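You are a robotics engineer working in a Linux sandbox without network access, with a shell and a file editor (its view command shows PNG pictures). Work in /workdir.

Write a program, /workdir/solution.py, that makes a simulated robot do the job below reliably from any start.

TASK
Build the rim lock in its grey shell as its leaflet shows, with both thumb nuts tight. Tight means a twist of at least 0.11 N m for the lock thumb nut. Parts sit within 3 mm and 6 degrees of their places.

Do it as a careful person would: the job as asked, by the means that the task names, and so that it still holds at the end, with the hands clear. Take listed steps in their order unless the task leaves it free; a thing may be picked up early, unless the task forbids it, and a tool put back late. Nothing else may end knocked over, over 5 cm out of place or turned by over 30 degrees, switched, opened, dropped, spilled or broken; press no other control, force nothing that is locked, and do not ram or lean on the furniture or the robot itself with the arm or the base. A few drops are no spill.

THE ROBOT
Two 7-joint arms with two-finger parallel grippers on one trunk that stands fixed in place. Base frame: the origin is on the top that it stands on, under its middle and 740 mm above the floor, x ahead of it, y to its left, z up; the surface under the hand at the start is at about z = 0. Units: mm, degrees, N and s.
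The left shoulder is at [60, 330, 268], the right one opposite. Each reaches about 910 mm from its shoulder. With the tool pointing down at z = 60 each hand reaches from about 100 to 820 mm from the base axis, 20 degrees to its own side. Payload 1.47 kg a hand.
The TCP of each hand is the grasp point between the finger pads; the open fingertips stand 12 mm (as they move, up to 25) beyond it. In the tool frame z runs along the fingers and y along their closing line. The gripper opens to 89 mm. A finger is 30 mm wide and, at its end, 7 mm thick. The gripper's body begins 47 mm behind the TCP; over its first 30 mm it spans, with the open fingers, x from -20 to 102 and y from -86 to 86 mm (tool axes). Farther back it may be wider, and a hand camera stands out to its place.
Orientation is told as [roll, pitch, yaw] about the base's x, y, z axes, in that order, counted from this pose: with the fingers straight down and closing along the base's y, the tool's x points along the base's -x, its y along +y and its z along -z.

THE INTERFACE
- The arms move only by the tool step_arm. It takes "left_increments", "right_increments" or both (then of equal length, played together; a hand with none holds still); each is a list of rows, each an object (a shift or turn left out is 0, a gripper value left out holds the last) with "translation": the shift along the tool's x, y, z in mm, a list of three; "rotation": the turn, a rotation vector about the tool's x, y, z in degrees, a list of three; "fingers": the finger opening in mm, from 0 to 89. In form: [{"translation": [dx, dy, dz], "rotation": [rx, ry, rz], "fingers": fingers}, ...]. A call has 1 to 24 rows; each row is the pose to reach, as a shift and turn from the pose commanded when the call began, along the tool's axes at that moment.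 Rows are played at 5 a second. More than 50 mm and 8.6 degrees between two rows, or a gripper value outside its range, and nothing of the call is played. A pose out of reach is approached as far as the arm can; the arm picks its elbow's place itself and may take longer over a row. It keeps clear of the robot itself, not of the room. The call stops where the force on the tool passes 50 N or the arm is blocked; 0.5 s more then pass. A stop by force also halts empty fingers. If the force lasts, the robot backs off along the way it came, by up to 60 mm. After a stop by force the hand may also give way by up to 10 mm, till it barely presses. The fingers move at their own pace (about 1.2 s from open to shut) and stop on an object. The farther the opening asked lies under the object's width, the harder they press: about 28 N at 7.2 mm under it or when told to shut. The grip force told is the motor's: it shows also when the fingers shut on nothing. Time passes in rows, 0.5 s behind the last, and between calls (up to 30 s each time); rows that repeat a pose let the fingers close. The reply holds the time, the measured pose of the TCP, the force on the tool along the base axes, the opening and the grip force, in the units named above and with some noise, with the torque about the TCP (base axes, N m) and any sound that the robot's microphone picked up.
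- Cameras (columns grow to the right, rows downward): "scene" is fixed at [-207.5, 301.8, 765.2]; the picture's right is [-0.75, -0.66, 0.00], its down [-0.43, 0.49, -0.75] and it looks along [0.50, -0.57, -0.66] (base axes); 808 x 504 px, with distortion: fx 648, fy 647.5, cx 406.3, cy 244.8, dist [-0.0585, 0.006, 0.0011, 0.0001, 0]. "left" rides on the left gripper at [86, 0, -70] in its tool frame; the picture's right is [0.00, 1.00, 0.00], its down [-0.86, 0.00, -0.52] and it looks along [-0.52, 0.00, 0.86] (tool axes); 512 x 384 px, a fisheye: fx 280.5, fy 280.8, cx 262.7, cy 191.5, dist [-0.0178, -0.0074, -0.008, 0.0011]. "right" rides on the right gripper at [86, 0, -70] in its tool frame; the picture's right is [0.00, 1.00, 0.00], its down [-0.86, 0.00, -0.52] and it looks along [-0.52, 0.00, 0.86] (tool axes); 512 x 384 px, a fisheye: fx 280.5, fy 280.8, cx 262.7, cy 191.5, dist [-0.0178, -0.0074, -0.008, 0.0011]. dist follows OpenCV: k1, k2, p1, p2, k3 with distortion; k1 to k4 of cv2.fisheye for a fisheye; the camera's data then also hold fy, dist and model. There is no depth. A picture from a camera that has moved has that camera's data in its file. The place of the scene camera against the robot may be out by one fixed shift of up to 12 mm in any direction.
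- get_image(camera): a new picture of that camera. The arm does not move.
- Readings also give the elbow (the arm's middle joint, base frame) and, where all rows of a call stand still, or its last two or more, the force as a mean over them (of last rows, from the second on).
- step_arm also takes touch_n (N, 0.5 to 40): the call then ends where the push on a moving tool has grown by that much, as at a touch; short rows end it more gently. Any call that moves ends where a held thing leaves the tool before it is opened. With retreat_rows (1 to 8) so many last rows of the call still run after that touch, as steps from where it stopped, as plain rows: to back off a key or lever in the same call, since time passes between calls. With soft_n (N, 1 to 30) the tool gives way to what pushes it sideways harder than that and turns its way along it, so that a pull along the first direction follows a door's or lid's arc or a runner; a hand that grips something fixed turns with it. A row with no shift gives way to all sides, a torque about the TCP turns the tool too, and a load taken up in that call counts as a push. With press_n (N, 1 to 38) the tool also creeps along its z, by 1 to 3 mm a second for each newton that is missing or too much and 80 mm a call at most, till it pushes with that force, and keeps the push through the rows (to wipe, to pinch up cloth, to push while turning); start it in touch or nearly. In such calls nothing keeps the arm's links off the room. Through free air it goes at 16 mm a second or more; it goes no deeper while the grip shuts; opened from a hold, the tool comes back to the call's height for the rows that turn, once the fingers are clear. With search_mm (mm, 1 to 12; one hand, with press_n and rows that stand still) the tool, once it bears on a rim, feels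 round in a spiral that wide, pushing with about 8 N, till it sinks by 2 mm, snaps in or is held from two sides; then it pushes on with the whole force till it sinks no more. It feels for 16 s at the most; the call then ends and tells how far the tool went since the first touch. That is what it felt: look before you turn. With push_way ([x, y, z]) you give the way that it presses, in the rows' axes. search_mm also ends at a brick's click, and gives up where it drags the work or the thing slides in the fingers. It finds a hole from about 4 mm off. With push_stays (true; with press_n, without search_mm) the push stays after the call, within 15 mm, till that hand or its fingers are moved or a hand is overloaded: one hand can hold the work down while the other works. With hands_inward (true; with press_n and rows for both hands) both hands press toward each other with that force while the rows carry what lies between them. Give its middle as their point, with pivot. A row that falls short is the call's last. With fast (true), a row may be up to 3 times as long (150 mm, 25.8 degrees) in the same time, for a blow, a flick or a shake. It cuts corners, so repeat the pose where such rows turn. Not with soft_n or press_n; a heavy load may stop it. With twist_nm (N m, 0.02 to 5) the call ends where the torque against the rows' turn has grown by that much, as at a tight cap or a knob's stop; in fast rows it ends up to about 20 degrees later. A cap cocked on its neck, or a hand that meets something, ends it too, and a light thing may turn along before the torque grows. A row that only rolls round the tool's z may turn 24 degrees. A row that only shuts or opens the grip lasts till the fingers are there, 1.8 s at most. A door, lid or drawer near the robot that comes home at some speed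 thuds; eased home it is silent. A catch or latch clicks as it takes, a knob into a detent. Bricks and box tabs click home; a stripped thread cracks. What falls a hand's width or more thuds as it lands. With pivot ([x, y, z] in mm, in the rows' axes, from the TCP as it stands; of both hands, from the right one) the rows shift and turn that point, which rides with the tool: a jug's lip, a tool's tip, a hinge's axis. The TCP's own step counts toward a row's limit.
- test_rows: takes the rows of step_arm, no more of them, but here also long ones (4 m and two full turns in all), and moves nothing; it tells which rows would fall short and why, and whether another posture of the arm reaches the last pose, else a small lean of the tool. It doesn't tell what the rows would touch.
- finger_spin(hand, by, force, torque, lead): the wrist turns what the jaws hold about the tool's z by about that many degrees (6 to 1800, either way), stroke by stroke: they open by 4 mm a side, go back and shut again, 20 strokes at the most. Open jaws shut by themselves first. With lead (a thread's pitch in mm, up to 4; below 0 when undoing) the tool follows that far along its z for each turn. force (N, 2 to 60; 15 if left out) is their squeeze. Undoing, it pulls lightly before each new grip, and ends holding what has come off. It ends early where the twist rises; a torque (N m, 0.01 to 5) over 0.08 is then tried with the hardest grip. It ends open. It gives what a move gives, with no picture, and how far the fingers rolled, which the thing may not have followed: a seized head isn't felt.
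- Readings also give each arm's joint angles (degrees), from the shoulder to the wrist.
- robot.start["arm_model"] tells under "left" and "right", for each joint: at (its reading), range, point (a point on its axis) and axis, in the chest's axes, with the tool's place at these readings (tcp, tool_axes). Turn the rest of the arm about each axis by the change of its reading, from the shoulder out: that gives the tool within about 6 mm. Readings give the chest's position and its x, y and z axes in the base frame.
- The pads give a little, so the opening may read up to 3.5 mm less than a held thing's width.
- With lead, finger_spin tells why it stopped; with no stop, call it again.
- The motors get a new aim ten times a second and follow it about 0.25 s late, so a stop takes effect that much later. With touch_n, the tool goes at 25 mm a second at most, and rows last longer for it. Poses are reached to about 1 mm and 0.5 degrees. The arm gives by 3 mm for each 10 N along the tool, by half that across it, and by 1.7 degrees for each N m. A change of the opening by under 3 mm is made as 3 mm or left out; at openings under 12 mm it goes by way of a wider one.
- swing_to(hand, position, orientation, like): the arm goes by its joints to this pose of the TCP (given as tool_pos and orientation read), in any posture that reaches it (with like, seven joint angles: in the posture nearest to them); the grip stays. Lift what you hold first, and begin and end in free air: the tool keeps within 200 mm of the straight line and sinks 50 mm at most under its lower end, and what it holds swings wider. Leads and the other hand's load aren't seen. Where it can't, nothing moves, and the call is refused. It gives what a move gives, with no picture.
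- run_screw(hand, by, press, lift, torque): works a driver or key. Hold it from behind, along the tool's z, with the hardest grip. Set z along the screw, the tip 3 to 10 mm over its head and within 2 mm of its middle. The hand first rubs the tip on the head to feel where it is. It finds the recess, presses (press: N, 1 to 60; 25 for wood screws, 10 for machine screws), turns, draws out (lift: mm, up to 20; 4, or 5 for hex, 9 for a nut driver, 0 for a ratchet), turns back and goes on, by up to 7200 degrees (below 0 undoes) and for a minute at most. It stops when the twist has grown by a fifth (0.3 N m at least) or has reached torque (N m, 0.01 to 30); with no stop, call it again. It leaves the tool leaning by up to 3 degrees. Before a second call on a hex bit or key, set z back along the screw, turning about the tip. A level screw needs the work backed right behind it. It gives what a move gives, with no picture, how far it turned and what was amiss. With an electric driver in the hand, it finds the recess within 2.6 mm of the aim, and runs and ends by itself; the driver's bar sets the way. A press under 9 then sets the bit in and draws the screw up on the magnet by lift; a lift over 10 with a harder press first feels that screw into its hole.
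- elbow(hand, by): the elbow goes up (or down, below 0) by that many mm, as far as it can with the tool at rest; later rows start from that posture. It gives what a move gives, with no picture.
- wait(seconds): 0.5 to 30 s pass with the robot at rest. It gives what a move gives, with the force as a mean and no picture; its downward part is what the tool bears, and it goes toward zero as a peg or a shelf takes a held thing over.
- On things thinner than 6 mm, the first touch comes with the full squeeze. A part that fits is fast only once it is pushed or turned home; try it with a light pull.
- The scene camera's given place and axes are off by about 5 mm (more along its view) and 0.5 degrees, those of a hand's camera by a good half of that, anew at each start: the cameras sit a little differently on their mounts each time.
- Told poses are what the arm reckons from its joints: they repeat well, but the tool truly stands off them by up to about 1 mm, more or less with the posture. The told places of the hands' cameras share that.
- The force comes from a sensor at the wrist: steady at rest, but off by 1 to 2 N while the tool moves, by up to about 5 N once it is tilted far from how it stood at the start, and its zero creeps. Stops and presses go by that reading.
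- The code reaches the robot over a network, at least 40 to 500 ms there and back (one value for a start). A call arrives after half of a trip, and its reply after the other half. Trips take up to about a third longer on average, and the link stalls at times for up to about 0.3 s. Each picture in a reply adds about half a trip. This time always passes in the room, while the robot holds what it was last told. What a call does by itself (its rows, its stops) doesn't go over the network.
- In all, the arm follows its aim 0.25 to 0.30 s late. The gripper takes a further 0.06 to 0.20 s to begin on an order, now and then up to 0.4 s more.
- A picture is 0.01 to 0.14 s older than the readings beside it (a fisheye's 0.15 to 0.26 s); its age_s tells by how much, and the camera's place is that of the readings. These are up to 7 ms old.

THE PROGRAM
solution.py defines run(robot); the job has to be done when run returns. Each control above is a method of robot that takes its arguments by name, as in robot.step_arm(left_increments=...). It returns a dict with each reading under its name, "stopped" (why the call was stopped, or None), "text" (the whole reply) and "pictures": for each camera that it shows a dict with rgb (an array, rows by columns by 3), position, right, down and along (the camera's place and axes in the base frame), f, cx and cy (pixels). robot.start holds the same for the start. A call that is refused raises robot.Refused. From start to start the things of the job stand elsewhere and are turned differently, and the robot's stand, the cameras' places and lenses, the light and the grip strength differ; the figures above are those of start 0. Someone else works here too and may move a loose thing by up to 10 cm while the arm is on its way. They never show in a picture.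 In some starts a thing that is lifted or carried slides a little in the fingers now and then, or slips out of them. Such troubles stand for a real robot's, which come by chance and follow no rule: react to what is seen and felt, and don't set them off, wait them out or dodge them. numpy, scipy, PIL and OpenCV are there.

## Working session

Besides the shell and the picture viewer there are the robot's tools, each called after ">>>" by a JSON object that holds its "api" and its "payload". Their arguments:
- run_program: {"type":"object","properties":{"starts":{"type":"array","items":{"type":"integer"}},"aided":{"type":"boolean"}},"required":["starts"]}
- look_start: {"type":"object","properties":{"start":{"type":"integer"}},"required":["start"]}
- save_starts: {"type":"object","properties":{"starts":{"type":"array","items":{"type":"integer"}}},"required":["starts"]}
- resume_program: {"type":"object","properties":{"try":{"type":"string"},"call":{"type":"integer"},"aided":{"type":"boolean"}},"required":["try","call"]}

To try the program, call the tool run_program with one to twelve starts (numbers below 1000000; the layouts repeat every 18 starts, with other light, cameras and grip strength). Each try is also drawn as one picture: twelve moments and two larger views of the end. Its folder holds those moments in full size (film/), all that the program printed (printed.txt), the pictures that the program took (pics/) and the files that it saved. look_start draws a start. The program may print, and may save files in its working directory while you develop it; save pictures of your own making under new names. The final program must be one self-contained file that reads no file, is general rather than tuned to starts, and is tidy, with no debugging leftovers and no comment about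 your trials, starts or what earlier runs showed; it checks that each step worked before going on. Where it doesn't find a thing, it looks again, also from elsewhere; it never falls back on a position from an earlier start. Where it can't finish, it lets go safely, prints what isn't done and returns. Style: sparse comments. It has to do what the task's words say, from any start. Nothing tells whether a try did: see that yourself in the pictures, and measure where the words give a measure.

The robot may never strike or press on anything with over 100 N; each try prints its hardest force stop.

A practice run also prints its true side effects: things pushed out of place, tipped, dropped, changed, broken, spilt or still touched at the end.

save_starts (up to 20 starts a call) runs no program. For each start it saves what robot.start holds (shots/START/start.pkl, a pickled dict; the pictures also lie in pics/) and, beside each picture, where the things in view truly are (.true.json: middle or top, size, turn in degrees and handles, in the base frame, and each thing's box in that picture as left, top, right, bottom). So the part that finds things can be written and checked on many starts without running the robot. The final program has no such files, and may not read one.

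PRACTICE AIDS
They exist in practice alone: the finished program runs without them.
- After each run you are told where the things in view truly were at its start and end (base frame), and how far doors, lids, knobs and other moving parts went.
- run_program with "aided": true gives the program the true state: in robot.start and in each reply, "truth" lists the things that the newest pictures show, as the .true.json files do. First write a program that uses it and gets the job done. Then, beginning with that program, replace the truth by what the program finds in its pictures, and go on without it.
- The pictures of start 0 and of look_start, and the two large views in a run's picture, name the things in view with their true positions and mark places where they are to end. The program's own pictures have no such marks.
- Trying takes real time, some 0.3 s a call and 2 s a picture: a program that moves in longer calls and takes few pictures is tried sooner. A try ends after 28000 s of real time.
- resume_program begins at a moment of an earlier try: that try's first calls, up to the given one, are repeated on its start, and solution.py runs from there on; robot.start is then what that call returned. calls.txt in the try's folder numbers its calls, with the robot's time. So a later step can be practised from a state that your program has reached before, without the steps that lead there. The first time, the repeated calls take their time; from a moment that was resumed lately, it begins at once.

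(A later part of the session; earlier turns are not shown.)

>>> {"api": "run_program", "payload": {"starts": [58,59,60,61,62,63]}}

```text
start 58: the program ran to its end; ended at 1294 s after 676 calls; force stops 0; side effects: none; picture: runs/031_start58/film.png
truly, at the start (base frame, mm): dead bolt middle [381.0, 56.0, 9.0], turned -177.0 degrees; brass lock lever middle [315.0, -27.0, 18.0], turned -93.0 degrees; black lock lever middle [265.0, -32.0, 18.0], turned -84.0 degrees; copper lock lever middle [216.0, -27.0, 18.0], turned -83.0 degrees; latch bolt middle [425.0, -47.0, 9.0], turned 58.0 degrees; lock follower middle [439.0, -398.0, 10.0], turned 119.0 degrees; latch spring middle [298.0, -414.0, 5.0], turned 165.0 degrees; lock cover middle [389.0, -539.0, 17.0], turned 12.0 degrees; door knob middle [163.0, -206.0, 38.0], turned -74.0 degrees; lock thumb nut middle [244.0, -162.0, 7.0], turned -25.0 degrees; lock thumb nut middle [211.0, -288.0, 7.0], turned 52.0 degrees; rim lock leaflet middle [613.0, -294.0, 133.0], turned -90.0 degrees
truly, at the end (base frame, mm): dead bolt middle [322.0, -219.0, 31.0], turned -90.0 degrees; brass lock lever middle [322.0, -243.0, 27.0], turned -90.0 degrees; black lock lever middle [322.0, -244.0, 30.0], turned -90.0 degrees; copper lock lever middle [322.0, -243.0, 33.0], turned -89.0 degrees; latch bolt middle [379.0, -223.0, 31.0], turned -90.0 degrees; lock follower middle [361.0, -262.0, 32.0], turned -90.0 degrees; latch spring middle [383.0, -306.0, 27.0], turned -91.0 degrees; lock cover middle [350.0, -250.0, 50.0], turned -90.0 degrees; door knob middle [354.0, -262.0, 64.0], turned -92.0 degrees; lock thumb nut middle [353.0, -210.0, 52.0], turned -29.0 degrees; lock thumb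 nut middle [322.0, -308.0, 52.0], turned 42.0 degrees; rim lock leaflet middle [613.0, -294.0, 133.0], turned -90.0 degrees; black dimmer knob middle [225.0, 390.0, 17.0], turned -90.0 degrees
The lock is built and both thumb nuts are tight.

start 59: the program ran to its end; ended at 1546 s after 947 calls; force stops 0; side effects: none; picture: runs/031_start59/film.png
truly, at the start (base frame, mm): dead bolt middle [371.0, 168.0, 9.0], turned 15.0 degrees; brass lock lever middle [120.0, 31.0, 18.0], turned 2.0 degrees; black lock lever middle [132.0, -37.0, 18.0], turned 10.0 degrees; copper lock lever middle [130.0, -85.0, 18.0], turned 0.0 degrees; latch bolt middle [66.0, 132.0, 9.0], turned -30.0 degrees; lock follower middle [187.0, 165.0, 10.0], turned 61.0 degrees; latch spring middle [577.0, -140.0, 5.0], turned -166.0 degrees; lock cover middle [670.0, 76.0, 15.0], turned 56.0 degrees; door knob middle [355.0, -182.0, 38.0], turned 29.0 degrees; lock thumb nut middle [509.0, 42.0, 7.0], turned -141.0 degrees; lock thumb nut middle [459.0, -65.0, 7.0], turned 122.0 degrees; rim lock leaflet middle [363.0, 320.0, 133.0], turned 2.0 degrees
truly, at the end (base frame, mm): dead bolt middle [320.0, 22.0, 31.0], turned 0.0 degrees; latch bolt middle [324.0, 79.0, 31.0], turned 0.0 degrees; lock follower middle [362.0, 61.0, 32.0], turned 5.0 degrees; latch spring middle [406.0, 84.0, 27.0], turned 179.0 degrees; lock cover middle [351.0, 51.0, 50.0], turned 0.0 degrees; door knob middle [362.0, 55.0, 64.0], turned 6.0 degrees; lock thumb nut middle [408.0, 22.0, 52.0], turned -151.0 degrees; lock thumb nut middle [310.0, 53.0, 52.0], turned 144.0 degrees; rim lock leaflet middle [363.0, 320.0, 133.0], turned 2.0 degrees
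the fingers met something above the latch bolt; trying again
the fingers met something above the latch bolt; trying again
The lock is built and both thumb nuts are tight.

start 60: the program ran to its end; ended at 1618 s after 755 calls; force stops 0; side effects: none; picture: runs/031_start60/film.png
truly, at the start (base frame, mm): dead bolt middle [82.0, -156.0, 9.0], turned 68.0 degrees; brass lock lever middle [327.0, -130.0, 18.0], turned -83.0 degrees; black lock lever middle [273.0, -127.0, 18.0], turned -93.0 degrees; copper lock lever middle [215.0, -130.0, 18.0], turned -90.0 degrees; latch bolt middle [388.0, -12.0, 9.0], turned 176.0 degrees; lock follower middle [210.0, -205.0, 10.0], turned -109.0 degrees; latch spring middle [452.0, -322.0, 5.0], turned 83.0 degrees; lock cover middle [359.0, -634.0, 18.0], turned 38.0 degrees; door knob middle [231.0, -351.0, 38.0], turned 84.0 degrees; lock thumb nut middle [224.0, -408.0, 7.0], turned -86.0 degrees; lock thumb nut middle [241.0, -461.0, 7.0], turned -9.0 degrees; brass cover plate middle [390.0, 215.0, 20.0], turned -90.0 degrees; yellow dimmer knob middle [225.0, 186.0, 17.0], turned -90.0 degrees; rim lock leaflet middle [602.0, -324.0, 133.0], turned -85.0 degrees; blue dimmer knob middle [225.0, 238.0, 17.0], turned -90.0 degrees
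truly, at the end (base frame, mm): dead bolt middle [322.0, -319.0, 31.0], turned -90.0 degrees; brass lock lever middle [321.0, -343.0, 27.0], turned -88.0 degrees; black lock lever middle [322.0, -343.0, 30.0], turned -90.0 degrees; copper lock lever middle [322.0, -343.0, 33.0], turned -90.0 degrees; latch bolt middle [379.0, -323.0, 31.0], turned -90.0 degrees; lock follower middle [360.0, -363.0, 32.0], turned -94.0 degrees; latch spring middle [383.0, -407.0, 27.0], turned -90.0 degrees; lock cover middle [350.0, -350.0, 50.0], turned -90.0 degrees; door knob middle [354.0, -362.0, 64.0], turned 86.0 degrees; lock thumb nut middle [353.0, -310.0, 52.0], turned -52.0 degrees; lock thumb nut middle [322.0, -408.0, 52.0], turned -4.0 degrees; rim lock leaflet middle [602.0, -324.0, 133.0], turned -85.0 degrees
the latch bolt is no longer where it was; trying again
The lock is built and both thumb nuts are tight.

start 61: the program ran to its end; ended at 1540 s after 774 calls; force stops 0; side effects: none; picture: runs/031_start61/film.png
truly, at the start (base frame, mm): dead bolt middle [340.0, -95.0, 9.0], turned 116.0 degrees; brass lock lever middle [272.0, -128.0, 18.0], turned -83.0 degrees; black lock lever middle [225.0, -128.0, 18.0], turned -92.0 degrees; copper lock lever middle [177.0, -128.0, 18.0], turned -84.0 degrees; latch bolt middle [413.0, -243.0, 9.0], turned 102.0 degrees; lock follower middle [145.0, -413.0, 10.0], turned 16.0 degrees; latch spring middle [56.0, -93.0, 5.0], turned -28.0 degrees; lock cover middle [369.0, -673.0, 15.0], turned -76.0 degrees; door knob middle [397.0, -448.0, 38.0], turned 153.0 degrees; lock thumb nut middle [192.0, -239.0, 7.0], turned -70.0 degrees; lock thumb nut middle [436.0, -374.0, 7.0],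 turned 14.0 degrees; rim lock leaflet middle [565.0, -342.0, 133.0], turned -89.0 degrees; brass cover plate middle [340.0, 215.0, 20.0], turned -90.0 degrees
truly, at the end (base frame, mm): dead bolt middle [272.0, -319.0, 31.0], turned -89.0 degrees; brass lock lever middle [271.0, -343.0, 27.0], turned -87.0 degrees; black lock lever middle [272.0, -343.0, 30.0], turned -91.0 degrees; copper lock lever middle [272.0, -343.0, 33.0], turned -90.0 degrees; latch bolt middle [329.0, -322.0, 31.0], turned -90.0 degrees; lock follower middle [311.0, -362.0, 32.0], turned -91.0 degrees; lock cover middle [300.0, -350.0, 50.0], turned -90.0 degrees; door knob middle [304.0, -362.0, 64.0], turned 90.0 degrees; lock thumb nut middle [303.0, -310.0, 52.0], turned -114.0 degrees; lock thumb nut middle [272.0, -408.0, 52.0], turned 33.0 degrees; rim lock leaflet middle [565.0, -342.0, 133.0], turned -89.0 degrees
the follower is not between the fingers; trying again
The lock is built and both thumb nuts are tight.

start 62: the program ran to its end; ended at 1476 s after 768 calls; force stops 0; side effects: none; picture: runs/031_start62/film.png
truly, at the start (base frame, mm): dead bolt middle [268.0, 77.0, 9.0], turned 158.0 degrees; brass lock lever middle [318.0, -29.0, 18.0], turned -85.0 degrees; black lock lever middle [272.0, -37.0, 18.0], turned -88.0 degrees; copper lock lever middle [222.0, -37.0, 18.0], turned -75.0 degrees; latch bolt middle [509.0, 117.0, 9.0], turned 5.0 degrees; lock follower middle [105.0, -408.0, 10.0], turned -179.0 degrees; latch spring middle [137.0, -244.0, 5.0], turned -171.0 degrees; lock cover middle [429.0, -540.0, 16.0], turned -3.0 degrees; door knob middle [250.0, -383.0, 38.0], turned 104.0 degrees; lock thumb nut middle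 [467.0, -185.0, 7.0], turned 57.0 degrees; lock thumb nut middle [317.0, -437.0, 7.0], turned 84.0 degrees; rim lock leaflet middle [610.0, -232.0, 133.0], turned -85.0 degrees
truly, at the end (base frame, mm): dead bolt middle [322.0, -219.0, 31.0], turned -90.0 degrees; brass lock lever middle [321.0, -243.0, 27.0], turned -87.0 degrees; black lock lever middle [322.0, -243.0, 30.0], turned -90.0 degrees; copper lock lever middle [322.0, -244.0, 33.0], turned -89.0 degrees; latch bolt middle [379.0, -223.0, 31.0], turned -90.0 degrees; latch spring middle [383.0, -306.0, 27.0], turned -90.0 degrees; lock cover middle [350.0, -249.0, 50.0], turned -90.0 degrees; door knob middle [354.0, -261.0, 64.0], turned -179.0 degrees; lock thumb nut middle [322.0, -308.0, 52.0], turned -15.0 degrees; lock thumb nut middle [353.0, -210.0, 52.0], turned 118.0 degrees; rim lock leaflet middle [610.0, -232.0, 133.0], turned -85.0 degrees; black dimmer knob middle [225.0, 390.0, 17.0], turned -90.0 degrees
the cover is no longer where it was; trying again
The lock is built and both thumb nuts are tight.

start 63: the program ran to its end; ended at 1370 s after 730 calls; force stops 0; side effects: none; picture: runs/031_start63/film.png
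truly, at the start (base frame, mm): dead bolt middle [428.0, -48.0, 9.0], turned 29.0 degrees; brass lock lever middle [318.0, -222.0, 18.0], turned -79.0 degrees; black lock lever middle [259.0, -222.0, 18.0], turned -84.0 degrees; copper lock lever middle [211.0, -239.0, 18.0], turned -85.0 degrees; latch bolt middle [236.0, -109.0, 9.0], turned 76.0 degrees; lock follower middle [175.0, -475.0, 10.0], turned -33.0 degrees; latch spring middle [138.0, -545.0, 5.0], turned -167.0 degrees; lock cover middle [400.0, -675.0, 20.0], turned -90.0 degrees; door knob middle [56.0, -602.0, 38.0], turned -135.0 degrees; lock thumb nut middle [481.0, -725.0, 7.0], turned -95.0 degrees; lock thumb nut middle [216.0, -530.0, 7.0], turned -76.0 degrees; brass cover plate middle [390.0, 115.0, 20.0], turned -90.0 degrees; yellow dimmer knob middle [225.0, 86.0, 17.0], turned -90.0 degrees; blue dimmer knob middle [225.0, 138.0, 17.0], turned -90.0 degrees; black dimmer knob middle [225.0, 190.0, 17.0], turned -90.0 degrees; rim lock leaflet middle [596.0, -356.0, 133.0], turned -92.0 degrees
truly, at the end (base frame, mm): dead bolt middle [322.0, -419.0, 31.0], turned -90.0 degrees; brass lock lever middle [321.0, -443.0, 27.0], turned -87.0 degrees; black lock lever middle [322.0, -443.0, 30.0], turned -90.0 degrees; copper lock lever middle [321.0, -443.0, 33.0], turned -89.0 degrees; latch bolt middle [378.0, -424.0, 31.0], turned -90.0 degrees; lock follower middle [360.0, -462.0, 32.0], turned -89.0 degrees; latch spring middle [382.0, -506.0, 27.0], turned 91.0 degrees; lock cover middle [349.0, -450.0, 50.0], turned -90.0 degrees; door knob middle [354.0, -462.0, 64.0], turned -90.0 degrees; lock thumb nut middle [322.0, -508.0, 52.0], turned -102.0 degrees; lock thumb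 nut middle [353.0, -410.0, 52.0], turned -46.0 degrees; rim lock leaflet middle [596.0, -356.0, 133.0], turned -92.0 degrees
The lock is built and both thumb nuts are tight.
```

```bash
cd /workdir; for s in 58 59 60 61 62 63; do echo == $s; cat runs/031_start$s/printed.txt | tail -8; done; ls runs/031_start59
```

```text
== 58
The lock is built and both thumb nuts are tight.
== 59
the fingers met something above the latch bolt; trying again
the fingers met something above the latch bolt; trying again
The lock is built and both thumb nuts are tight.
== 60
the latch bolt is no longer where it was; trying again
The lock is built and both thumb nuts are tight.
== 61
the follower is not between the fingers; trying again
The lock is built and both thumb nuts are tight.
== 62
the cover is no longer where it was; trying again
The lock is built and both thumb nuts are tight.
== 63
The lock is built and both thumb nuts are tight.
calls.txt
film
film.png
pics
printed.txt
solution.py
```

View /workdir/runs/031_start59/film.png

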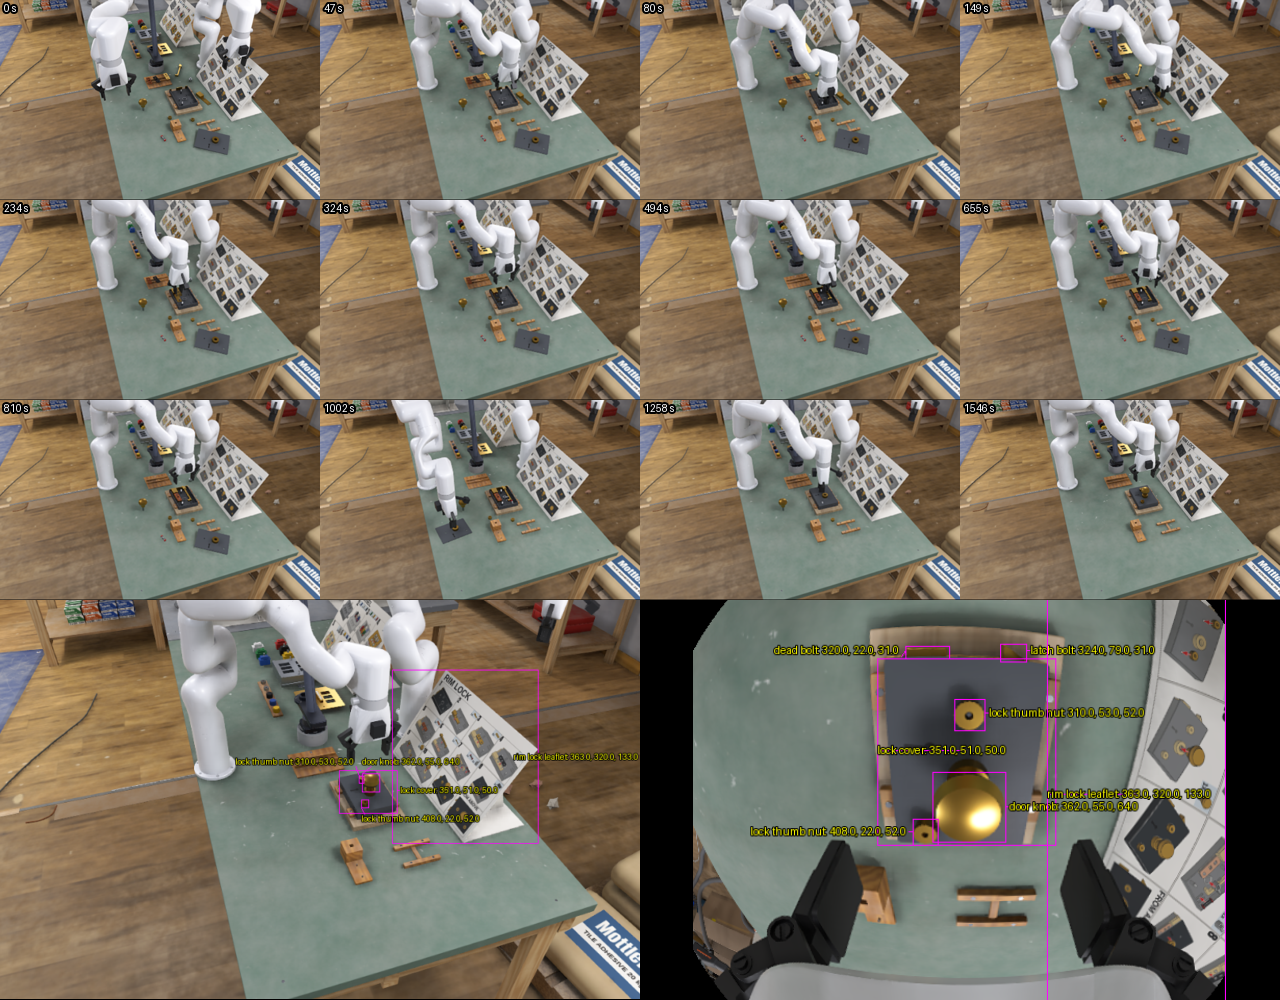

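```bash
cd /workdir; grep -n "def \|^class " src/i_work.py; grep -n -i "knob" src/i_work.py src/h_plan.py src/d_parts.py | head -60
```

```text
6:class Picker(Planner):
9:    def holds(self):
12:    def approach(self, part, plan, views):
27:    def descend(self, part, plan, T):
48:    def pick(self, part, plan, views):
65:    def see_grip(self, part, plan, view):
77:    def lift(self):
87:    def see_held(self, view, margin=0.1):
116:    def let_go(self, pose, spare):
122:    def back_off(self):
128:    def put_down(self, part):
148:    def push(self, part, near, failed):
167:    def recover(self):
191:class Worker(Picker):
194:    def __init__(self, robot):
198:    def watch(self, view, margin=0.1):
202:    def see_shell(self, view):
208:    def target(self):
215:    def over(self, height, nudge=(0, 0, 0)):
219:    def line_up(self, heights):
230:    def height(self):
233:    def lower(self, part, nudge):
245:    def set_in(self, part):
267:    def tighten(self, nut):
279:    def offset(self, part):
285:    def sits(self, part):
289:    def check(self, part, views):
304:    def confirm(self, part):
310:    def uncover(self, part):
318:    def unblock(self, part):
331:    def before(self, part):
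334:    def attempt(self, part, aside, failed):
371:    def install(self, part, aside=False):
390:    def review(self, upcoming):
402:    def build(self):
420:    def finish(self):
432:def run(robot):
src/i_work.py:23:        if part.is_knob and tilt_of(pose) < 20:
src/i_work.py:72:        if part.is_knob:
src/i_work.py:92:        axes, kept = hand @ frame((0, 0, reach_of_tips(self.arm.width) - 5 - 9 * part.is_knob)), hand @ self.inside
src/i_work.py:97:        if part.is_knob:
src/i_work.py:111:        if part.is_knob and part.pose[2, 3] > 55:
src/i_work.py:177:            part.pose = raised(part.pose, (15 + 33 * part.is_knob) * self.is_in_shell(part))
src/i_work.py:199:        if not self.see_held(view, margin) or tilt_of(self.inside @ self.plan.hold) > 7 + 10 * self.held.is_knob:
src/i_work.py:210:        if part.is_knob:
src/i_work.py:250:        pattern = [side * np.array(nudge) for nudge in (TWISTS if part.is_knob else NUDGES) for side in (-1, 1)]
src/i_work.py:346:        tight = plan and (plan.room < 0.5 - 2 * (across < 6 and height < 3 and angle < 10) or plan.cost > 45 + 100 * part.is_knob)
src/h_plan.py:21:            cost += 3 * (part.length > 140) * abs(heading(extra)[1]) + part.is_knob * heading(4 * extra)[0]
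src/h_plan.py:115:        if plan.grip.spare is not None and (part.is_knob or not (plan.lean or plan.skew)):
src/h_plan.py:163:            if lowest(T, grip.width, 4) < 10 or (part.is_knob and lowest(T, plan.span + 10) < self.table):
src/h_plan.py:179:        plans = [self.cheapest(part, usual_plans(part), near, failed) if tilt_of(part.pose) < 7 + part.tilts or part.is_knob else None]
src/h_plan.py:264:            costs = [self.wrist_cost(P @ inv(self.inside)) - 9 * part.is_knob * P[:3, 2] @ unit(spot - self.arm.base) +
src/d_parts.py:94:def knob_shape():
```

```bash
cd /workdir; tail -60 runs/031_start59/calls.txt | cut -c1-220
```

```text
888 1467.8 s swing_to
889 1468.8 s wait
890 1468.9 s get_image
891 1471.4 s swing_to
892 1472.4 s wait
893 1472.5 s get_image
894 1475.0 s swing_to
895 1476.1 s wait
896 1476.1 s get_image
897 1478.6 s swing_to
898 1479.7 s wait
899 1479.7 s get_image
900 1482.4 s swing_to
901 1483.5 s wait
902 1483.5 s get_image
903 1487.6 s swing_to
904 1488.7 s wait
905 1488.7 s get_image
906 1492.4 s swing_to
907 1493.4 s wait
908 1493.5 s get_image
909 1495.2 s step_arm
910 1496.8 s step_arm
911 1499.6 s step_arm
912 1500.5 s step_arm
913 1501.5 s step_arm
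914 1502.5 s step_arm
915 1504.4 s step_arm
916 1505.5 s wait
917 1505.8 s get_image
918 1506.6 s step_arm
919 1507.6 s step_arm
920 1511.2 s step_arm
921 1512.2 s swing_to
922 1513.0 s step_arm
923 1514.0 s wait
924 1514.1 s get_image
925 1515.0 s step_arm
926 1516.0 s wait
927 1516.1 s get_image
928 1517.2 s step_arm
929 1518.2 s step_arm
930 1519.1 s step_arm
931 1523.8 s step_arm
932 1525.6 s step_arm
933 1527.0 s step_arm
934 1528.1 s step_arm
935 1531.2 s swing_to
936 1532.3 s wait
937 1532.3 s get_image
938 1534.8 s swing_to
939 1535.9 s wait
940 1535.9 s get_image
941 1538.5 s swing_to
942 1539.5 s wait
943 1539.6 s get_image
944 1542.0 s swing_to
945 1543.1 s wait
946 1543.2 s get_image
947 1545.5 s step_arm
```

```bash
cd /workdir; cat src/i_work.py
```

```text
# ---------------------------------------------------------------- taking up and putting down

STEADY = (0.7, 0.3, 0.1, 0.2, 0.1, 0.3)


class Picker(Planner):
    """Takes parts up, keeps an eye on them and puts them down."""

    def holds(self):
        return self.held is not None and self.arm.width > max(self.plan.grip.width - 4, 0.6)

    def approach(self, part, plan, views):
        """Brings the hand over the part and looks once more. Returns the pose to grip at."""
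        self.travel(backed(part.pose @ plan.hold, 45))
        view, others = self.arm.look(), self.things(part)
        pose = self.refine(part, part.pose, views + [view])
        pose = fit(part.shape, pose, [view], (0.3, 0.3, 0, 0, 0, 0), others, (3, 2, 1.5), frame(part.middle))
        merit = self.merit(part.shape, pose, [view], others, ())
        note("  pick", merit, truth_error(self, part))  # DEBUG
        if merit < 0.6 - 0.3 * plan.grip.is_pinch:
            raise Trouble(f"the {part.name} is no longer where it was")
        part.pose = pose
        if part.is_knob and tilt_of(pose) < 20:
            self.read_spindle(part, view)
        return pose @ plan.hold

    def descend(self, part, plan, T):
        """Feels the way down round the part. Returns the pose to grip at, put right by the touch."""
        arm, grip = self.arm, plan.grip
        self.move(arm.toward(backed(T, 32)), rest=4, fingers=plan.opening)
        if grip.floor is None:
            if arm.feel(backed(T, 20), 4) or arm.feel(T):
                note("  touch", gap(arm.pose, T)[0])  # DEBUG
                if gap(arm.pose, T)[0] > 3 * grip.is_pinch:
                    raise Trouble(f"the fingers met something above the {part.name}")
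                return backed(arm.pose, 0.3)
            return T
        low = raised(T, grip.floor - grip.tip + reach_of_tips(plan.opening) - reach_of_tips(grip.width))
        touched = arm.feel(backed(low, 8), 4) or arm.feel(low) or (not self.is_in_shell(part) and arm.feel(raised(low, -4)))
        miss = arm.pose[2, 3] - low[2, 3]
        note("  floor", touched, miss)  # DEBUG
        if miss > 3:
            raise Trouble(f"the fingers met something above the {part.name}")
        if touched and not plan.lean:
            part.pose, T = raised(part.pose, miss), raised(T, miss)
        return T

    def pick(self, part, plan, views):
        arm, grip = self.arm, plan.grip
        T = self.descend(part, plan, self.approach(part, plan, views))
        arm.settle(T)
        if gap(arm.pose, T)[0] > 2 + grip.is_pinch:
            raise Trouble(f"the hand does not get to the {part.name}")
        arm.grip(0 if grip.is_pinch else max(grip.width - 8, 0), 4)
        note("  width", arm.width)  # DEBUG
        least = np.clip(grip.width - 3.5, 0.6, 4) if grip.is_pinch else grip.width - 3.5
        if not least < arm.width < plan.span + 2.5 + 4 * grip.is_pinch:
            raise Trouble(f"the {part.name} is not between the fingers")
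        self.held, self.plan = part, plan
        if grip.is_pinch:
            grip.width, self.inside = arm.width, inv(plan.hold)
        else:
            self.see_grip(part, plan, arm.look())

    def see_grip(self, part, plan, view):
        """Finds how the shutting fingers have shifted the part."""
        axes = flat(*apply(view.hand, UP * reach_of_tips(view.width)), bearing(view.hand[:3, 1]) - 90)
        tilt, spin = part.tilts / 3, (1.5 + abs(plan.skew) / 4) * (part.period > 90 or tilt_of(part.pose) > 20)
        poses = [fit(part.shape, axes @ flat(0, 0, 0, a) @ inv(axes) @ part.pose, [view], (0.1, 0.5, 0, tilt, tilt, spin), axes=axes,
                     reaches=(4, 3, 2, 1.5)) for a in {0, plan.skew / 2, plan.skew}]
        part.pose = max(poses, key=lambda pose: agreement(part.shape, pose, [view])[0])
        if part.is_knob:
            self.read_spindle(part, view)
        self.inside, self.match = inv(view.hand) @ part.pose, agreement(part.shape, part.pose, [view])[0]
        note("  gripped", self.match, truth_in_hand(self, part.pose))  # DEBUG

    def lift(self):
        arm = self.arm
        if self.is_in_shell(self.held) or (self.plan.grip.is_pinch and not self.is_by_column(arm.aim)):
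            self.move(raised(arm.aim, 25), rest=0, step=5, touch_n=20)
            self.move(raised(arm.aim, 25), rest=0)
        else:
            if self.held.is_lever or not self.is_by_column(arm.aim):
                self.move(raised(arm.aim, 8), rest=0, step=8)
            self.move(backed(arm.aim, 40), rest=0)

    def see_held(self, view, margin=0.1):
        """Follows the part where it has plainly slid in the fingers. False if it can't be made out."""
        part, hand = self.held, view.hand
        if not self.holds():
            raise Trouble(f"the {part.name} has slipped out")
        axes, kept = hand @ frame((0, 0, reach_of_tips(self.arm.width) - 5 - 9 * part.is_knob)), hand @ self.inside
        part.pose, best = kept, agreement(part.shape, kept, [view])[0]
        wide = part.length > 140
        sigma, reaches = ((3, 1, 2, 3, 3, 3), (12, 9, 6, 4, 3, 2, 1.5)) if wide else ((2, 0.3, 0.3, 0.3, 2, 0.3), (6, 4, 3, 2, 1.5, 1.5))
        starts = [(x, 0, z, 0, a, 0) for z, x, a in itertools.product((0, 2, 4.5), (0, 3, -3), (0, 5, -5))]
        if part.is_knob:
            sigma = (1, 0.5, 1, 2, 3, 0)
            starts = [(0, 0, z, b, a, 0) for z, b, a in itertools.product((0, 2, 4.5), (0, 4, -4), (0, 5, -5, 11, -11))]
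        for k, start in enumerate(starts[:not wide] + starts):
            if k > 1 and best > 0.75 * self.match:
                break
            steady = k == 0 and not wide
            pose = fit(part.shape, axes @ twist(np.array(start)) @ inv(axes) @ kept, [view], STEADY if steady else sigma, (), reaches, axes)
            match, slid = agreement(part.shape, pose, [view])[0], np.abs(apply(pose, part.skin) - apply(kept, part.skin)).max()
            if match > max(best + margin, 0.9 * self.match * (k > 1)) and slid > 1.2 - wide:
                part.pose, best = pose, match
            elif steady:
                best = max(best, match)
            note("    in hand", k, best, match, untwist(inv(axes) @ pose @ inv(kept) @ axes), part.pose is not kept, truth_in_hand(self, part.pose)) if k == 0 or part.pose is pose else 0  # DEBUG
        if part.is_knob and part.pose[2, 3] > 55:
            self.read_spindle(part, view)
        self.inside = inv(hand) @ part.pose
        return best > 0.5 * self.match

    def let_go(self, pose, spare):
        arm, part = self.arm, self.held
        arm.play([raised(arm.aim, 0.3)] * 4, max(arm.width, self.plan.grip.width) + 2 * spare)
        self.held, part.pose = None, pose
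        self.back_off()

    def back_off(self):
        arm = self.arm
        arm.aim = arm.pose
        arm.line(backed(arm.aim, 48), rest=0, step=12)
        arm.line(raised(arm.aim, max(0, 50 - lowest(arm.aim, 89))), 89, rest=0)

    def put_down(self, part):
        """Sets the held part on a free spot of the table."""
        arm = self.arm
        if not self.plan.grip.is_pinch and not self.see_held(arm.look()):
            self.inside = inv(self.plan.hold)
        for P in itertools.islice(self.free_places(part), 12):
            T = raised(P, self.table) @ inv(self.inside)
            try:
                self.travel(raised(T, 55))
            except NoWay:
                continue
            if not arm.feel(raised(T, 10), 4):
                arm.feel(raised(T, -5 - 10 * self.plan.grip.is_pinch))
            note("  put down", P[:2, 3], tilt_of(P), arm.pose[2, 3] - T[2, 3])  # DEBUG
            if arm.pose[2, 3] < T[2, 3] + 15 + 25 * self.plan.grip.is_pinch:
                part.fallen |= self.plan.grip.is_pinch
                return self.let_go(P, 5 + 7 * self.plan.grip.is_pinch)
            self.move(raised(T, 55))
        raise Trouble(f"there is no room for the {part.name}")

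    def push(self, part, near, failed):
        """Shifts a part that can't be gripped a little way with a fingertip: from behind, or else by rubbing on its top."""
        arm = self.arm
        T, opening, shift, behind = self.push_for(part, near, failed)
        arm.grip(opening, 1)
        self.travel(raised(T, 45))
        part.fallen = True
        if arm.feel(raised(T, 8), 4) or arm.feel(raised(T, -10 * (not behind))):
            note("    rub", arm.pose[2, 3] - T[2, 3])  # DEBUG
            if arm.pose[2, 3] < T[2, 3] + 5 + 10 * behind:
                arm.line(moved(arm.aim, shift), step=2, rest=0, press_n=4, push_way=(-arm.aim[2, :3]).tolist())
        elif behind:
            arm.line(moved(arm.aim, shift + 2 * unit(shift)), step=2, touch_n=15)
        note("    pushed", (arm.pose - T)[:3, 3] @ self.shell.pose[:3, :3], arm.force)  # DEBUG
        arm.aim = arm.pose
        arm.line(moved(arm.aim, 3 * UP - unit(shift)), rest=0)
        arm.line(raised(arm.aim, 45), rest=0, step=12)
        arm.grip(89, 1)

    def recover(self):
        """After a mishap, empties the hand and gets it clear."""
        arm = self.arm
        arm.aim = arm.pose
        if self.holds():
            arm.line(raised(arm.aim, max(0, 58 - apply(arm.aim @ self.inside, self.held.skin)[:, 2].min())), step=10)
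            return self.put_down(self.held)
        if self.held:
            part, self.held = self.held, None
            part.pose, part.fallen = flat(*(apply(arm.pose @ self.inside, part.centre) - part.centre)[:2], 10), True
            part.pose = raised(part.pose, (15 + 33 * part.is_knob) * self.is_in_shell(part))
        if arm.aim[2, 3] < 100:
            arm.grip(arm.width + 6, 3)
            self.back_off()
        arm.grip(89, 1)


# ---------------------------------------------------------------- building the lock

NUDGES = [(0, 0.5, 0), (0, 1, 0), (0.8, 0, 0), (0, 0, 0.8), (0, 1.5, 0), (1.5, 0, 0), (0, 0, 1.6)]
TWISTS = [(0, 0, 7), (0, 0.8, 0), (0.8, 0, 0), (0, 0, 15), (0, 0, 23), (0, 0, 31), (0, 0, 39)]
TIGHT = 0.16


class Worker(Picker):
    """Sets the parts in, one after the other."""

    def __init__(self, robot):
        super().__init__(robot)
        self.upset, self.tries, self.pushes, self.drift = False, 0, [], np.eye(4)

    def watch(self, view, margin=0.1):
        if not self.see_held(view, margin) or tilt_of(self.inside @ self.plan.hold) > 7 + 10 * self.held.is_knob:
            raise Trouble(f"the {self.held.name} has turned in the fingers")

    def see_shell(self, view):
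        """Where the shell appears from the arm's present posture."""
        others = [part.thing for part in self.parts if part.seated or part is self.held]
        self.drift = fit_group([self.shell.thing], [view], (0.3, 0.3, 0, 0, 0, 0.05), self.shell.pose, others, (3, 2, 1.5))
        note("    shell", untwist(inv(self.shell.pose) @ self.drift @ self.shell.pose), agreement(self.shell.shape, self.drift @ self.shell.pose, [view], others))  # DEBUG

    def target(self):
        part, seat = self.held, self.plan.seat
        if part.is_knob:
            follower = self.named["follower"]
            return follower.pose @ inv(follower.seat) @ seat
        return self.shell.pose @ seat

    def over(self, height, nudge=(0, 0, 0)):
        """The tool's pose that holds the part this high over its seat."""
        return self.drift @ self.target() @ flat(*nudge[:2], height, nudge[2]) @ inv(self.inside)

    def line_up(self, heights):
        arm = self.arm
        for k, height in enumerate(heights):
            self.move(arm.toward(self.over(height)), rest=0)
            view = arm.look()
            self.watch(view)
            self.see_shell(view)
            if k and gap(arm.pose, self.over(height))[0] < 0.5:
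                break
        arm.settle(self.over(heights[-1]))

    def height(self):
        return self.arm.pose[2, 3] - self.over(0)[2, 3]

    def lower(self, part, nudge):
        """Lowers the part until it bears on something. True if it is far enough down."""
        arm = self.arm
        for force in (3, 5):
            arm.feel(self.over(-3, nudge), force=force)
            note("  down", nudge, self.height(), untwist(inv(self.drift @ self.target()) @ arm.pose @ self.inside)[[0, 1, 5]])  # DEBUG
            if not self.holds():
                raise Trouble(f"the {part.name} has slipped out")
            if self.height() < part.drop + 2.4:
                return True
        return False

    def set_in(self, part):
        arm, near = self.arm, part.clears + 4
        self.drift = np.eye(4)
        self.travel(self.over(max(near + 15, 45 - part.seat[2, 3])))
        self.line_up((near + 15, near, near))
        pattern = [side * np.array(nudge) for nudge in (TWISTS if part.is_knob else NUDGES) for side in (-1, 1)]
        nudge, deepest, nudges = np.zeros(3), np.inf, []
        for k in range(40):
            if self.lower(part, nudge):
                return
            if self.height() < deepest - 1.2:
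                reached = untwist(inv(self.drift @ self.target()) @ arm.pose @ self.inside)[[0, 1, 5]]
                deepest, nudges = self.height(), [reached * (k > 0) + step for step in pattern]
            if not nudges:
                break
            nudge = nudges.pop(0)
            self.move(raised(arm.aim, 1.8), step=3)
            if k % 3 == 0:
                self.watch(arm.look(), 0.25)
            arm.settle(self.over(self.height(), nudge))
        raise Trouble(f"the {part.name} does not go in")

    def tighten(self, nut):
        arm, seat = self.arm, self.shell.pose @ nut.seat
        self.held, nut.pose = None, seat
        for _ in range(5):
            reply = self.link.call("finger_spin", hand=arm.name, by=1800, torque=TIGHT, lead=1.0, force=15)
            note("  spin", reply["stopped"], reply.get("fingers rolled"), arm.pose[:3, 3] - (seat @ self.plan.hold)[:3, 3], [l for l in reply["text"].split("\n") if "sound" in l])  # DEBUG
            if reply["stopped"] or arm.pose[2, 3] < (seat @ self.plan.hold)[2, 3] - 4:
                break
        if "torque asked for" not in (reply["stopped"] or ""):
            raise Trouble(f"the {nut.name} is not tight")
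        self.back_off()

    def offset(self, part):
        """How far the part is from the nearest of its seats: across, in height and in degrees."""
        errors = [untwist(inv(self.shell.pose @ seat @ frame(part.centre)) @ part.pose @ frame(part.centre)) for seat in part.seats()]
        error = min(errors, key=lambda error: np.linalg.norm(error[3:]))
        return np.linalg.norm(error[:2]), abs(error[2]), np.linalg.norm(error[3:5 if part.is_nut else 6])

    def sits(self, part):
        across, height, angle = self.offset(part)
        return np.hypot(across, height) < 2.3 and height < 1.8 and angle < 4.8

    def check(self, part, views):
        """Whether the views show the part in its place."""
        others = self.things(part)
        sigma = (2, 2, 0.7, 1, 1, 4 * (not part.is_nut))
        found = []
        for x, y, a in ((0, 0, 0), (4, 0, 0), (-4, 0, 0), (8, 0, 0), (-8, 0, 0), (0, 3.5, 0), (0, -3.5, 0), (0, 0, 9), (0, 0, -9)):
            T = part.pose @ flat(x, y, 0, a)
            T = fit(part.shape, T, views, sigma, others, (5, 4, 3, 2, 1.5, 1.5), T @ frame(part.centre))
            found.append((self.merit(part.shape, T, views, others, ()) - 0.1 * bool(found), T))
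        merit, part.pose = max(found, key=lambda pair: pair[0])
        note("  check", part.name, self.offset(part), merit, agreement(part.shape, part.pose, views, others), truth_error(self, part))  # DEBUG
        part.seated = self.sits(part) and merit + max(novelty(apply(part.pose, part.skin), views, others), 0) > 0.68
        part.fallen |= not part.seated
        return part.seated

    def confirm(self, part):
        views = self.portraits()
        if self.check(part, views):
            self.record = views
        return part.seated

    def uncover(self, part):
        """Moves the cover aside, since the missing part may lie under it."""
        cover = self.named["cover"]
        if not (part.fallen or part is cover or cover.seated or cover.pose is None):
            spot = cover.middle
            self.install(cover, aside=True)
            part.pose = flat(*spot[:2])

    def unblock(self, part):
        """Takes out a seated part that hems this one in, if there is one."""
        skin, seated = apply(part.pose, part.skin), [other for other in self.before(self.named["cover"]) if other.seated]
        close = [other for other in seated if other.shape.depth(apply(inv(other.pose), skin)).min() < 12]
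        stack = [other for other in seated if other.is_lever or other is self.parts[0]]
        if not close or self.named["cover"].seated:
            return False
        other = stack[-1] if close[-1] in stack else close[-1]
        note("  unblock", other.name)  # DEBUG
        other.seated, other.fallen = False, True
        self.install(other, aside=True)
        return True

    def before(self, part):
        return self.parts[:self.parts.index(part)]

    def attempt(self, part, aside, failed):
        """Takes the part one step nearer to its place. True once it is there."""
        before, views = part.pose, self.find(part)
        if not aside and not part.is_nut and self.sits(part) and self.confirm(part):
            return True
        if before is None or gap(before, part.pose)[0] > 5:
            failed.clear()
            self.pushes = []
        near, (across, height, angle) = self.neighbours(part, views), self.offset(part)
        plan, on_stud = self.choose(part, near, failed), part.is_nut and across < 2.5 and height < 8 and angle < 4
        self.tries = 1 if on_stud else self.tries + 1
        from_shell, early = self.is_in_shell(part), not all(other.seated for other in self.before(part))
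        tight = plan and (plan.room < 0.5 - 2 * (across < 6 and height < 3 and angle < 10) or plan.cost > 45 + 100 * part.is_knob)
        if self.tries % 4 == 0 and from_shell and not aside and self.unblock(part):
            return False
        if self.tries % 4 == 0 or not plan or (tight and from_shell and (plan.room < -2 or self.tries % 4 < 3)):
            self.push(part, near, self.pushes)
            return False
        failed.append(plan.hold)
        self.pick(part, plan, views)
        if not on_stud:
            self.lift()
            failed.clear()
            self.tries = 0
            if plan.seat is None or aside or early:
                self.put_down(part)
                if (from_shell or early) and not aside and not self.named["cover"].seated:
                    self.record = self.portraits()
                    self.review(part)
                return aside
            self.set_in(part)
        if part.is_nut:
            self.tighten(part)
        else:
            self.let_go(self.target(), plan.grip.spare)
        return self.confirm(part)

    def install(self, part, aside=False):
        failed, self.pushes, self.tries, self.enough = [], [], 0, SURE
        for _ in range(20):
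            try:
                if self.upset:
                    self.recover()
                    self.upset = False
                if self.attempt(part, aside, failed):
                    return
            except Missing as missing:
                if self.enough == LIKELY:
                    raise Defeat(missing) from missing
                self.uncover(part)
                self.enough = LIKELY
            except Trouble as trouble:
                print(f"{trouble}; trying again")
                self.upset = True
        raise Defeat(f"the {part.name} is not in its place")

    def review(self, upcoming):
        """Sets in again those of the earlier parts that have been disturbed or taken out."""
        for _ in range(4):
            covered = [part for part, after in itertools.pairwise(self.parts) if part.is_lever and after.is_lever and after.seated]
            loose = [part for part in self.before(upcoming) if part not in covered and not (part.seated and self.check(part, self.record))]
            if not loose:
                return
            for part in loose:
                self.record = []
                self.install(part)
        raise Defeat("the parts don't stay in their places")

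    def build(self):
        self.make_room()
        for offset in (0, 15, -15):
            self.survey(offset)
            if self.find_shell():
                break
        else:
            raise Trouble("the shell is not to be found")
        self.find_leaflets()
        self.measure_shell()
        self.record = self.portraits()
        self.spot_parts()
        for part in self.parts:
            note("==", part.name, self.link.readings["time_s"], len(LOG)); TAG[0] = part.name  # DEBUG
            if part.name == "cover":
                self.review(part)
            self.install(part)

    def finish(self):
        """Leaves the hand empty and well clear of the work."""
        try:
            if self.upset or self.held:
                self.recover()
            self.move(raised(self.arm.aim, max(0, 170 - self.arm.aim[2, 3])))
        except Trouble as trouble:
            print(f"{trouble}.")
        undone = [part.name for part in self.parts if not part.seated]
        print(f"Not in place: {', '.join(undone)}." if undone else "The lock is built and both thumb nuts are tight.")


def run(robot):
    worker = Worker(robot)
    try:
        worker.build()
    except (Trouble, Defeat) as trouble:
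        print(f"Stopping: {trouble}.")
    finally:
        worker.finish()
```

```bash
cd /workdir; sed -n 40,175p src/d_parts.py
```

```text
    return np.array(face + ends + [(x, 195, z) for x in np.linspace(-213, 213, 29) for z in np.linspace(0, 272, 19)])


def dead_bolt_shape():
    shape = Shape(BRASS).box(-53.3, -14.9, -13.8, 13.8, 0, 16.5).box(-14.9, 53.6, -12.1, 12.1, 0, 2.9)
    return shape.ring(46.6, 0, 3.2, 2.9).painted(None).tube(4.8, -0.3, 2, 2.9, 16.5)


def lever_shape(colour, outer, inner):
    shape = Shape(colour).prism(rounded(-33.15, 33.15, -12.1, 12.1, 5.2), 0, 3)
    for hole, z in itertools.product((circle(23.1, 0, 3.3, 12), rect(-23.9, -14.25, *outer), rect(-4.7, 2.7, *inner)), (3.01, -0.01)):
        shape.outline(hole, z).patch(hole, z, None)
    return shape


def latch_shape():
    shape = Shape(BRASS).prism([(-62.1, -8.9), (-32.3, -8.9), (-32.3, 8.9), (-50.4, 8.9)], 0, 16.5)
    return shape.box(-32.3, 61.9, -4.05, 4.05, 0.4, 11.7).box(54.1, 61.9, -16.9, -4.05, 0.4, 11.7)


def spring_shape():
    shape = Shape(RED, 1.5).box(-16.8, -13.2, -4.8, 4.8, 0, 9.6).box(13.2, 16.8, -4.8, 4.8, 0, 9.6)
    return shape.painted(None).solid(rect(-13.2, 13.2, -4.2, 4.2), 0.6, 9)


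def follower_shape():
    square, disc = rounded(-9.15, 9.15, -9.15, 9.15, 5), circle(0, 0, 9.15, 20)
    body = square[:5] + disc[15:] + disc[:6] + square[15:]
    hole, arm = rect(-4.3, 4.3, -4.3, 4.3), rect(-2.7, 2.7, 8.5, 22.2)
    shape = Shape(GREY, 1.5).prism(body, 0, 19.7, False).outline(hole, 19.7).patch(hole, 19.71, DARK).solid(arm, 8, 16.3).outline(arm, 16.3)
    shape.underside().outline(body, 0).outline(hole, 0).patch(hole, -0.01, DARK).outline(arm, 8)
    for side in (1, -1):
        for x, y, z0, z1 in ((-9.15, side * 4.6, 0, 19.7), (-2, side * 9.15, 0, 19.7), (side * 2.7, 22.2, 8, 16.3)):
            shape.line((x, y, z0), (x, y, z1))
    return shape


def cover_shape():
    shape = Shape(GREY, 3).box(-78.2, 78.2, -56.2, 56.2, 0, 2.8, False)
    for x, y in STUDS:
        shape.ring(x, y, 2.5, 2.8)
    shape.painted(BRASS).tube(12, 4, 16.1, 2.8, 16).ring(12, 4, 6.6, 16).patch(circle(12, 4, 6.6), 16.01, None)
    return shape.underside().outline(rect(-78.2, 78.2, -56.2, 56.2), 0).ring(12, 4, 6.6, 0)


def nut_shape():
    shape = Shape(BRASS, 1.5).tube(0, 0, 9.65, 4.8, 14).solid(circle(0, 0, 6, 8), 0, 4.8)
    return shape.ring(0, 0, 2.2, 14).patch(circle(0, 0, 2.5), 14.01, DARK).underside().ring(0, 0, 2.2, 0).ring(0, 0, 6, 0)


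def spindle_shape(step):
    return Shape(None, step).box(-3.9, 3.9, -3.9, 3.9, 0, 31.8)


def knob_shape():
    shape = spindle_shape(2.0).painted(BRASS).tube(0, 0, 10.7, 31.8, 45, ends=(True, False))
    return shape.tube(0, 0, 19.4, 51.4, 60.8, 23.4).tube(0, 0, 23.4, 60.8, 71, 20.1, (False, True)).solid(circle(0, 0, 12, 8), 71, 75)
```

```bash
cd /workdir; for d in runs/02[678]_start*; do echo "$d: $(grep -h 'check follower' $d/notes.txt 2>/dev/null | cut -c1-150 | tr '\n' '|')"; done
```

```text
runs/026_start40:   check follower (0.69 0.12 4.01) 1.18 (0.71 341) [#108 true [361.0, -262.0, 32.0] yaw -92.0 tilt 0 | est [ 360.5 -262.6   32.2] -93.9]|  check follower (0.71 0.10 4.30) 1.19 (0.71 341) [#108 true [361.0, -262.0, 32.0] yaw -92.0 tilt 0 | est [ 360.5 -262.7   32.2] -94.2]|
runs/026_start41:   check follower (0.33 0.11 0.96) 1.40 (0.79 340) [#102 true [362.0, 61.0, 32.0] yaw 0.0 tilt 0 | est [362.3  61.   32.3] -1.0]|  check follower (0.38 0.12 1.12) 1.42 (0.79 340) [#102 true [362.0, 61.0, 32.0] yaw 0.0 tilt 0 | est [362.4  61.   32.3] -0.9]|
runs/026_start42:   check follower (0.08 0.33 2.92) 1.06 (0.68 340) [#123 true [360.0, -363.0, 32.0] yaw -90.0 tilt 0 | est [ 360.1 -362.2   32. ] -87.1]|  check follower (0.10 0.51 3.13) 1.06 (0.68 340) [#123 true [360.0, -363.0, 32.0] yaw -90.0 tilt 0 | est [ 360.2 -362.3   32.2] -86.9]|
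runs/026_start43:   check follower (0.32 0.15 0.69) 1.28 (0.75 340) [#162 true [311.0, -362.0, 32.0] yaw -91.0 tilt 0 | est [ 310.7 -361.8   32.1] -90.6]|  check follower (0.29 0.14 0.76) 1.27 (0.75 340) [#162 true [311.0, -362.0, 32.0] yaw -91.0 tilt 0 | est [ 310.6 -361.8   32.1] -90.5]|
runs/026_start44:   check follower (0.60 0.06 0.61) 1.44 (0.80 341) [#109 true [360.0, -262.0, 32.0] yaw -89.0 tilt 0 | est [ 359.8 -262.1   32.1] -90.4]|  check follower (0.64 0.06 0.87) 1.44 (0.80 341) [#109 true [360.0, -262.0, 32.0] yaw -89.0 tilt 0 | est [ 359.7 -262.1   32.1] -90.4]|
runs/026_start45: 
runs/027_start46:   check follower (0.44 0.01 3.25) 1.05 (0.65 341) [#115 true [361.0, -262.0, 32.0] yaw -90.0 tilt 0 | est [ 361.  -262.3   32.1] -93.2]|  check follower (0.46 0.01 3.45) 1.05 (0.65 341) [#115 true [361.0, -262.0, 32.0] yaw -90.0 tilt 0 | est [ 360.9 -262.3   32.1] -93.4]|
runs/027_start47:   check follower (0.45 0.07 2.80) 1.42 (0.80 341) [#219 true [360.0, -262.0, 32.0] yaw -91.0 tilt 0 | est [ 360.2 -262.2   32.2] -92.6]|  check follower (0.50 0.05 2.96) 1.42 (0.80 341) [#219 true [360.0, -262.0, 32.0] yaw -91.0 tilt 0 | est [ 360.2 -262.2   32.1] -92.7]|
runs/027_start48:   check follower (0.77 0.07 2.71) 1.45 (0.80 341) [#144 true [361.0, -263.0, 32.0] yaw -91.0 tilt 0 | est [ 360.4 -262.8   31.9] -92.6]|  check follower (0.82 0.09 2.81) 1.45 (0.80 341) [#144 true [361.0, -263.0, 32.0] yaw -91.0 tilt 0 | est [ 360.3 -262.9   31.9] -92.6]|
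runs/027_start49:   check follower (0.48 0.05 0.57) 1.33 (0.77 340) [#103 true [360.0, -362.0, 32.0] yaw -89.0 tilt 0 | est [ 360.1 -361.8   32.1] -90.1]|  check follower (0.51 0.06 0.91) 1.34 (0.77 340) [#103 true [360.0, -362.0, 32.0] yaw -89.0 tilt 0 | est [ 360.1 -361.8   32.1] -90.0]|
runs/027_start50:   check follower (0.13 0.32 1.86) 1.23 (0.74 340) [#109 true [361.0, -362.0, 32.0] yaw -91.0 tilt 0 | est [ 361.3 -361.9   32.3] -92.1]|  check follower (0.13 0.38 2.04) 1.23 (0.74 340) [#109 true [361.0, -362.0, 32.0] yaw -91.0 tilt 0 | est [ 361.3 -361.9   32.2] -92.3]|
runs/027_start51:   check follower (0.46 0.09 1.03) 0.98 (0.64 340) [#110 true [360.0, -363.0, 32.0] yaw -91.0 tilt 0 | est [ 360.  -362.5   32.2] -89.1]|  check follower (0.37 0.25 1.94) 0.99 (0.65 340) [#110 true [360.0, -363.0, 32.0] yaw -91.0 tilt 0 | est [ 360.1 -362.4   32.3] -88.2]|
runs/028_start52:   check follower (0.81 0.04 3.25) 1.16 (0.69 341) [#199 true [360.0, -262.0, 32.0] yaw -91.0 tilt 0 | est [ 360.1 -262.3   32.2] -93.4]|  check follower (0.86 0.09 3.48) 1.17 (0.69 341) [#199 true [360.0, -262.0, 32.0] yaw -91.0 tilt 0 | est [ 360.  -262.4   32.2] -93.6]|
runs/028_start53:   check follower (0.49 0.18 0.40) 1.39 (0.78 341) [#225 true [360.0, -262.0, 32.0] yaw -89.0 tilt 0 | est [ 359.2 -262.8   31.6] -90.1]|  check follower (0.55 0.22 0.81) 1.40 (0.78 341) [#225 true [360.0, -262.0, 32.0] yaw -89.0 tilt 0 | est [ 359.2 -262.9   31.6] -90.4]|
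runs/028_start54: 
runs/028_start55:   check follower (0.57 0.01 1.52) 1.34 (0.76 341) [#115 true [360.0, -262.0, 32.0] yaw -90.0 tilt 0 | est [ 360.  -262.7   31.6] -91.5]|  check follower (0.61 0.02 1.70) 1.33 (0.76 341) [#115 true [360.0, -262.0, 32.0] yaw -90.0 tilt 0 | est [ 360.  -262.7   31.6] -91.6]|
runs/028_start56:   check follower (0.39 0.18 0.67) 1.35 (0.79 341) [#125 true [360.0, -262.0, 32.0] yaw -90.0 tilt 0 | est [ 360.5 -262.2   31.8] -90.6]|  check follower (0.43 0.22 0.85) 1.35 (0.79 341) [#125 true [360.0, -262.0, 32.0] yaw -90.0 tilt 0 | est [ 360.5 -262.2   31.8] -90.7]|
runs/028_start57:   check follower (0.19 0.13 2.63) 1.06 (0.66 341) [#140 true [361.0, -262.0, 32.0] yaw -90.0 tilt 0 | est [ 360.5 -262.3   32.2] -92.9]|  check follower (0.25 0.12 2.87) 1.07 (0.66 341) [#140 true [361.0, -262.0, 32.0] yaw -90.0 tilt 0 | est [ 360.4 -262.3   32.2] -93.0]|
```

```bash
cd /workdir; sed -n 175,330p src/d_parts.py; grep -n "def read_spindle" -A28 src/*.py | cut -d- -f3- | cut -c1-170
```

```text
src/g_find.py:111:    def read_spindle(self, knob, view):
        """Adds the view's votes on how the knob's square spindle is turned, and turns the knob's pose to the winner."""
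        spindle, head = spindle_shape(0.7), Shape().tube(0, 0, 11.7, 31, 45).tube(0, 0, 24, 51, 71)
        shifts = np.mgrid[-3:4, -3:4].reshape(2, -1)
        for k in range(len(self.votes)):
            _, P, uv, normals = view.edges(spindle, knob.pose @ flat(0, 0, 0, 2 * k), [(head, knob.pose)])
            if len(P):
                strength, weight = np.sqrt(view.slopes(uv, normals, 3)[1].clip(0, 30)), 1 + 5 * (apply(inv(knob.pose), P)[:, 2] < 0.1)
                marks = weight @ np.take_along_axis(strength, np.round(normals @ shifts + 6).astype(int), 1)
                self.votes[k] += marks.max() / (weight.sum() + 10)
        k = (ndimage.gaussian_filter1d(self.votes, 1.5, mode="wrap").argmax() + 22) % 45 - 22
        knob.pose, self.votes = knob.pose @ flat(0, 0, 0, 2 * k), np.roll(self.votes, -k)
        note("    spindle", 2 * k, truth_error(self, knob))  # DEBUG

    def search(self, part, views, low, high, cell, known, count=5):
        """The likeliest places of the part in this area, as (merit, pose), best first."""
        found, others = [], self.things(part)
        for rest in part.rests:
            chart = Chart(views, self.tint, low, high, rest[2, 3] + part.face, cell * (1 + (part.length > 140)), known)
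            step = min(30, int(700 / part.length))
            for _, T in chart.matches(part.shape, [flat(0, 0, self.table, a) @ rest for a in range(0, part.period, step)], count):
                if count > 5 and any(merit > 1.3 for merit, _ in found):
                    break
                point = T[:3, 3] + UP * part.face
                near = [view for view in views if view.shows(view.pixels(point))]
                near = sorted(near, key=lambda view: np.linalg.norm(view.eye - point))[:4]
                if near:
                    poses = [self.refine(part, frame(T[:3, 3], turn(UP * a) @ T[:3, :3]), near) for a in part.doubts]
                    merit, T = max(((self.merit(part.shape, P, near, others, known), P) for P in poses), key=lambda pair: pair[0])
```

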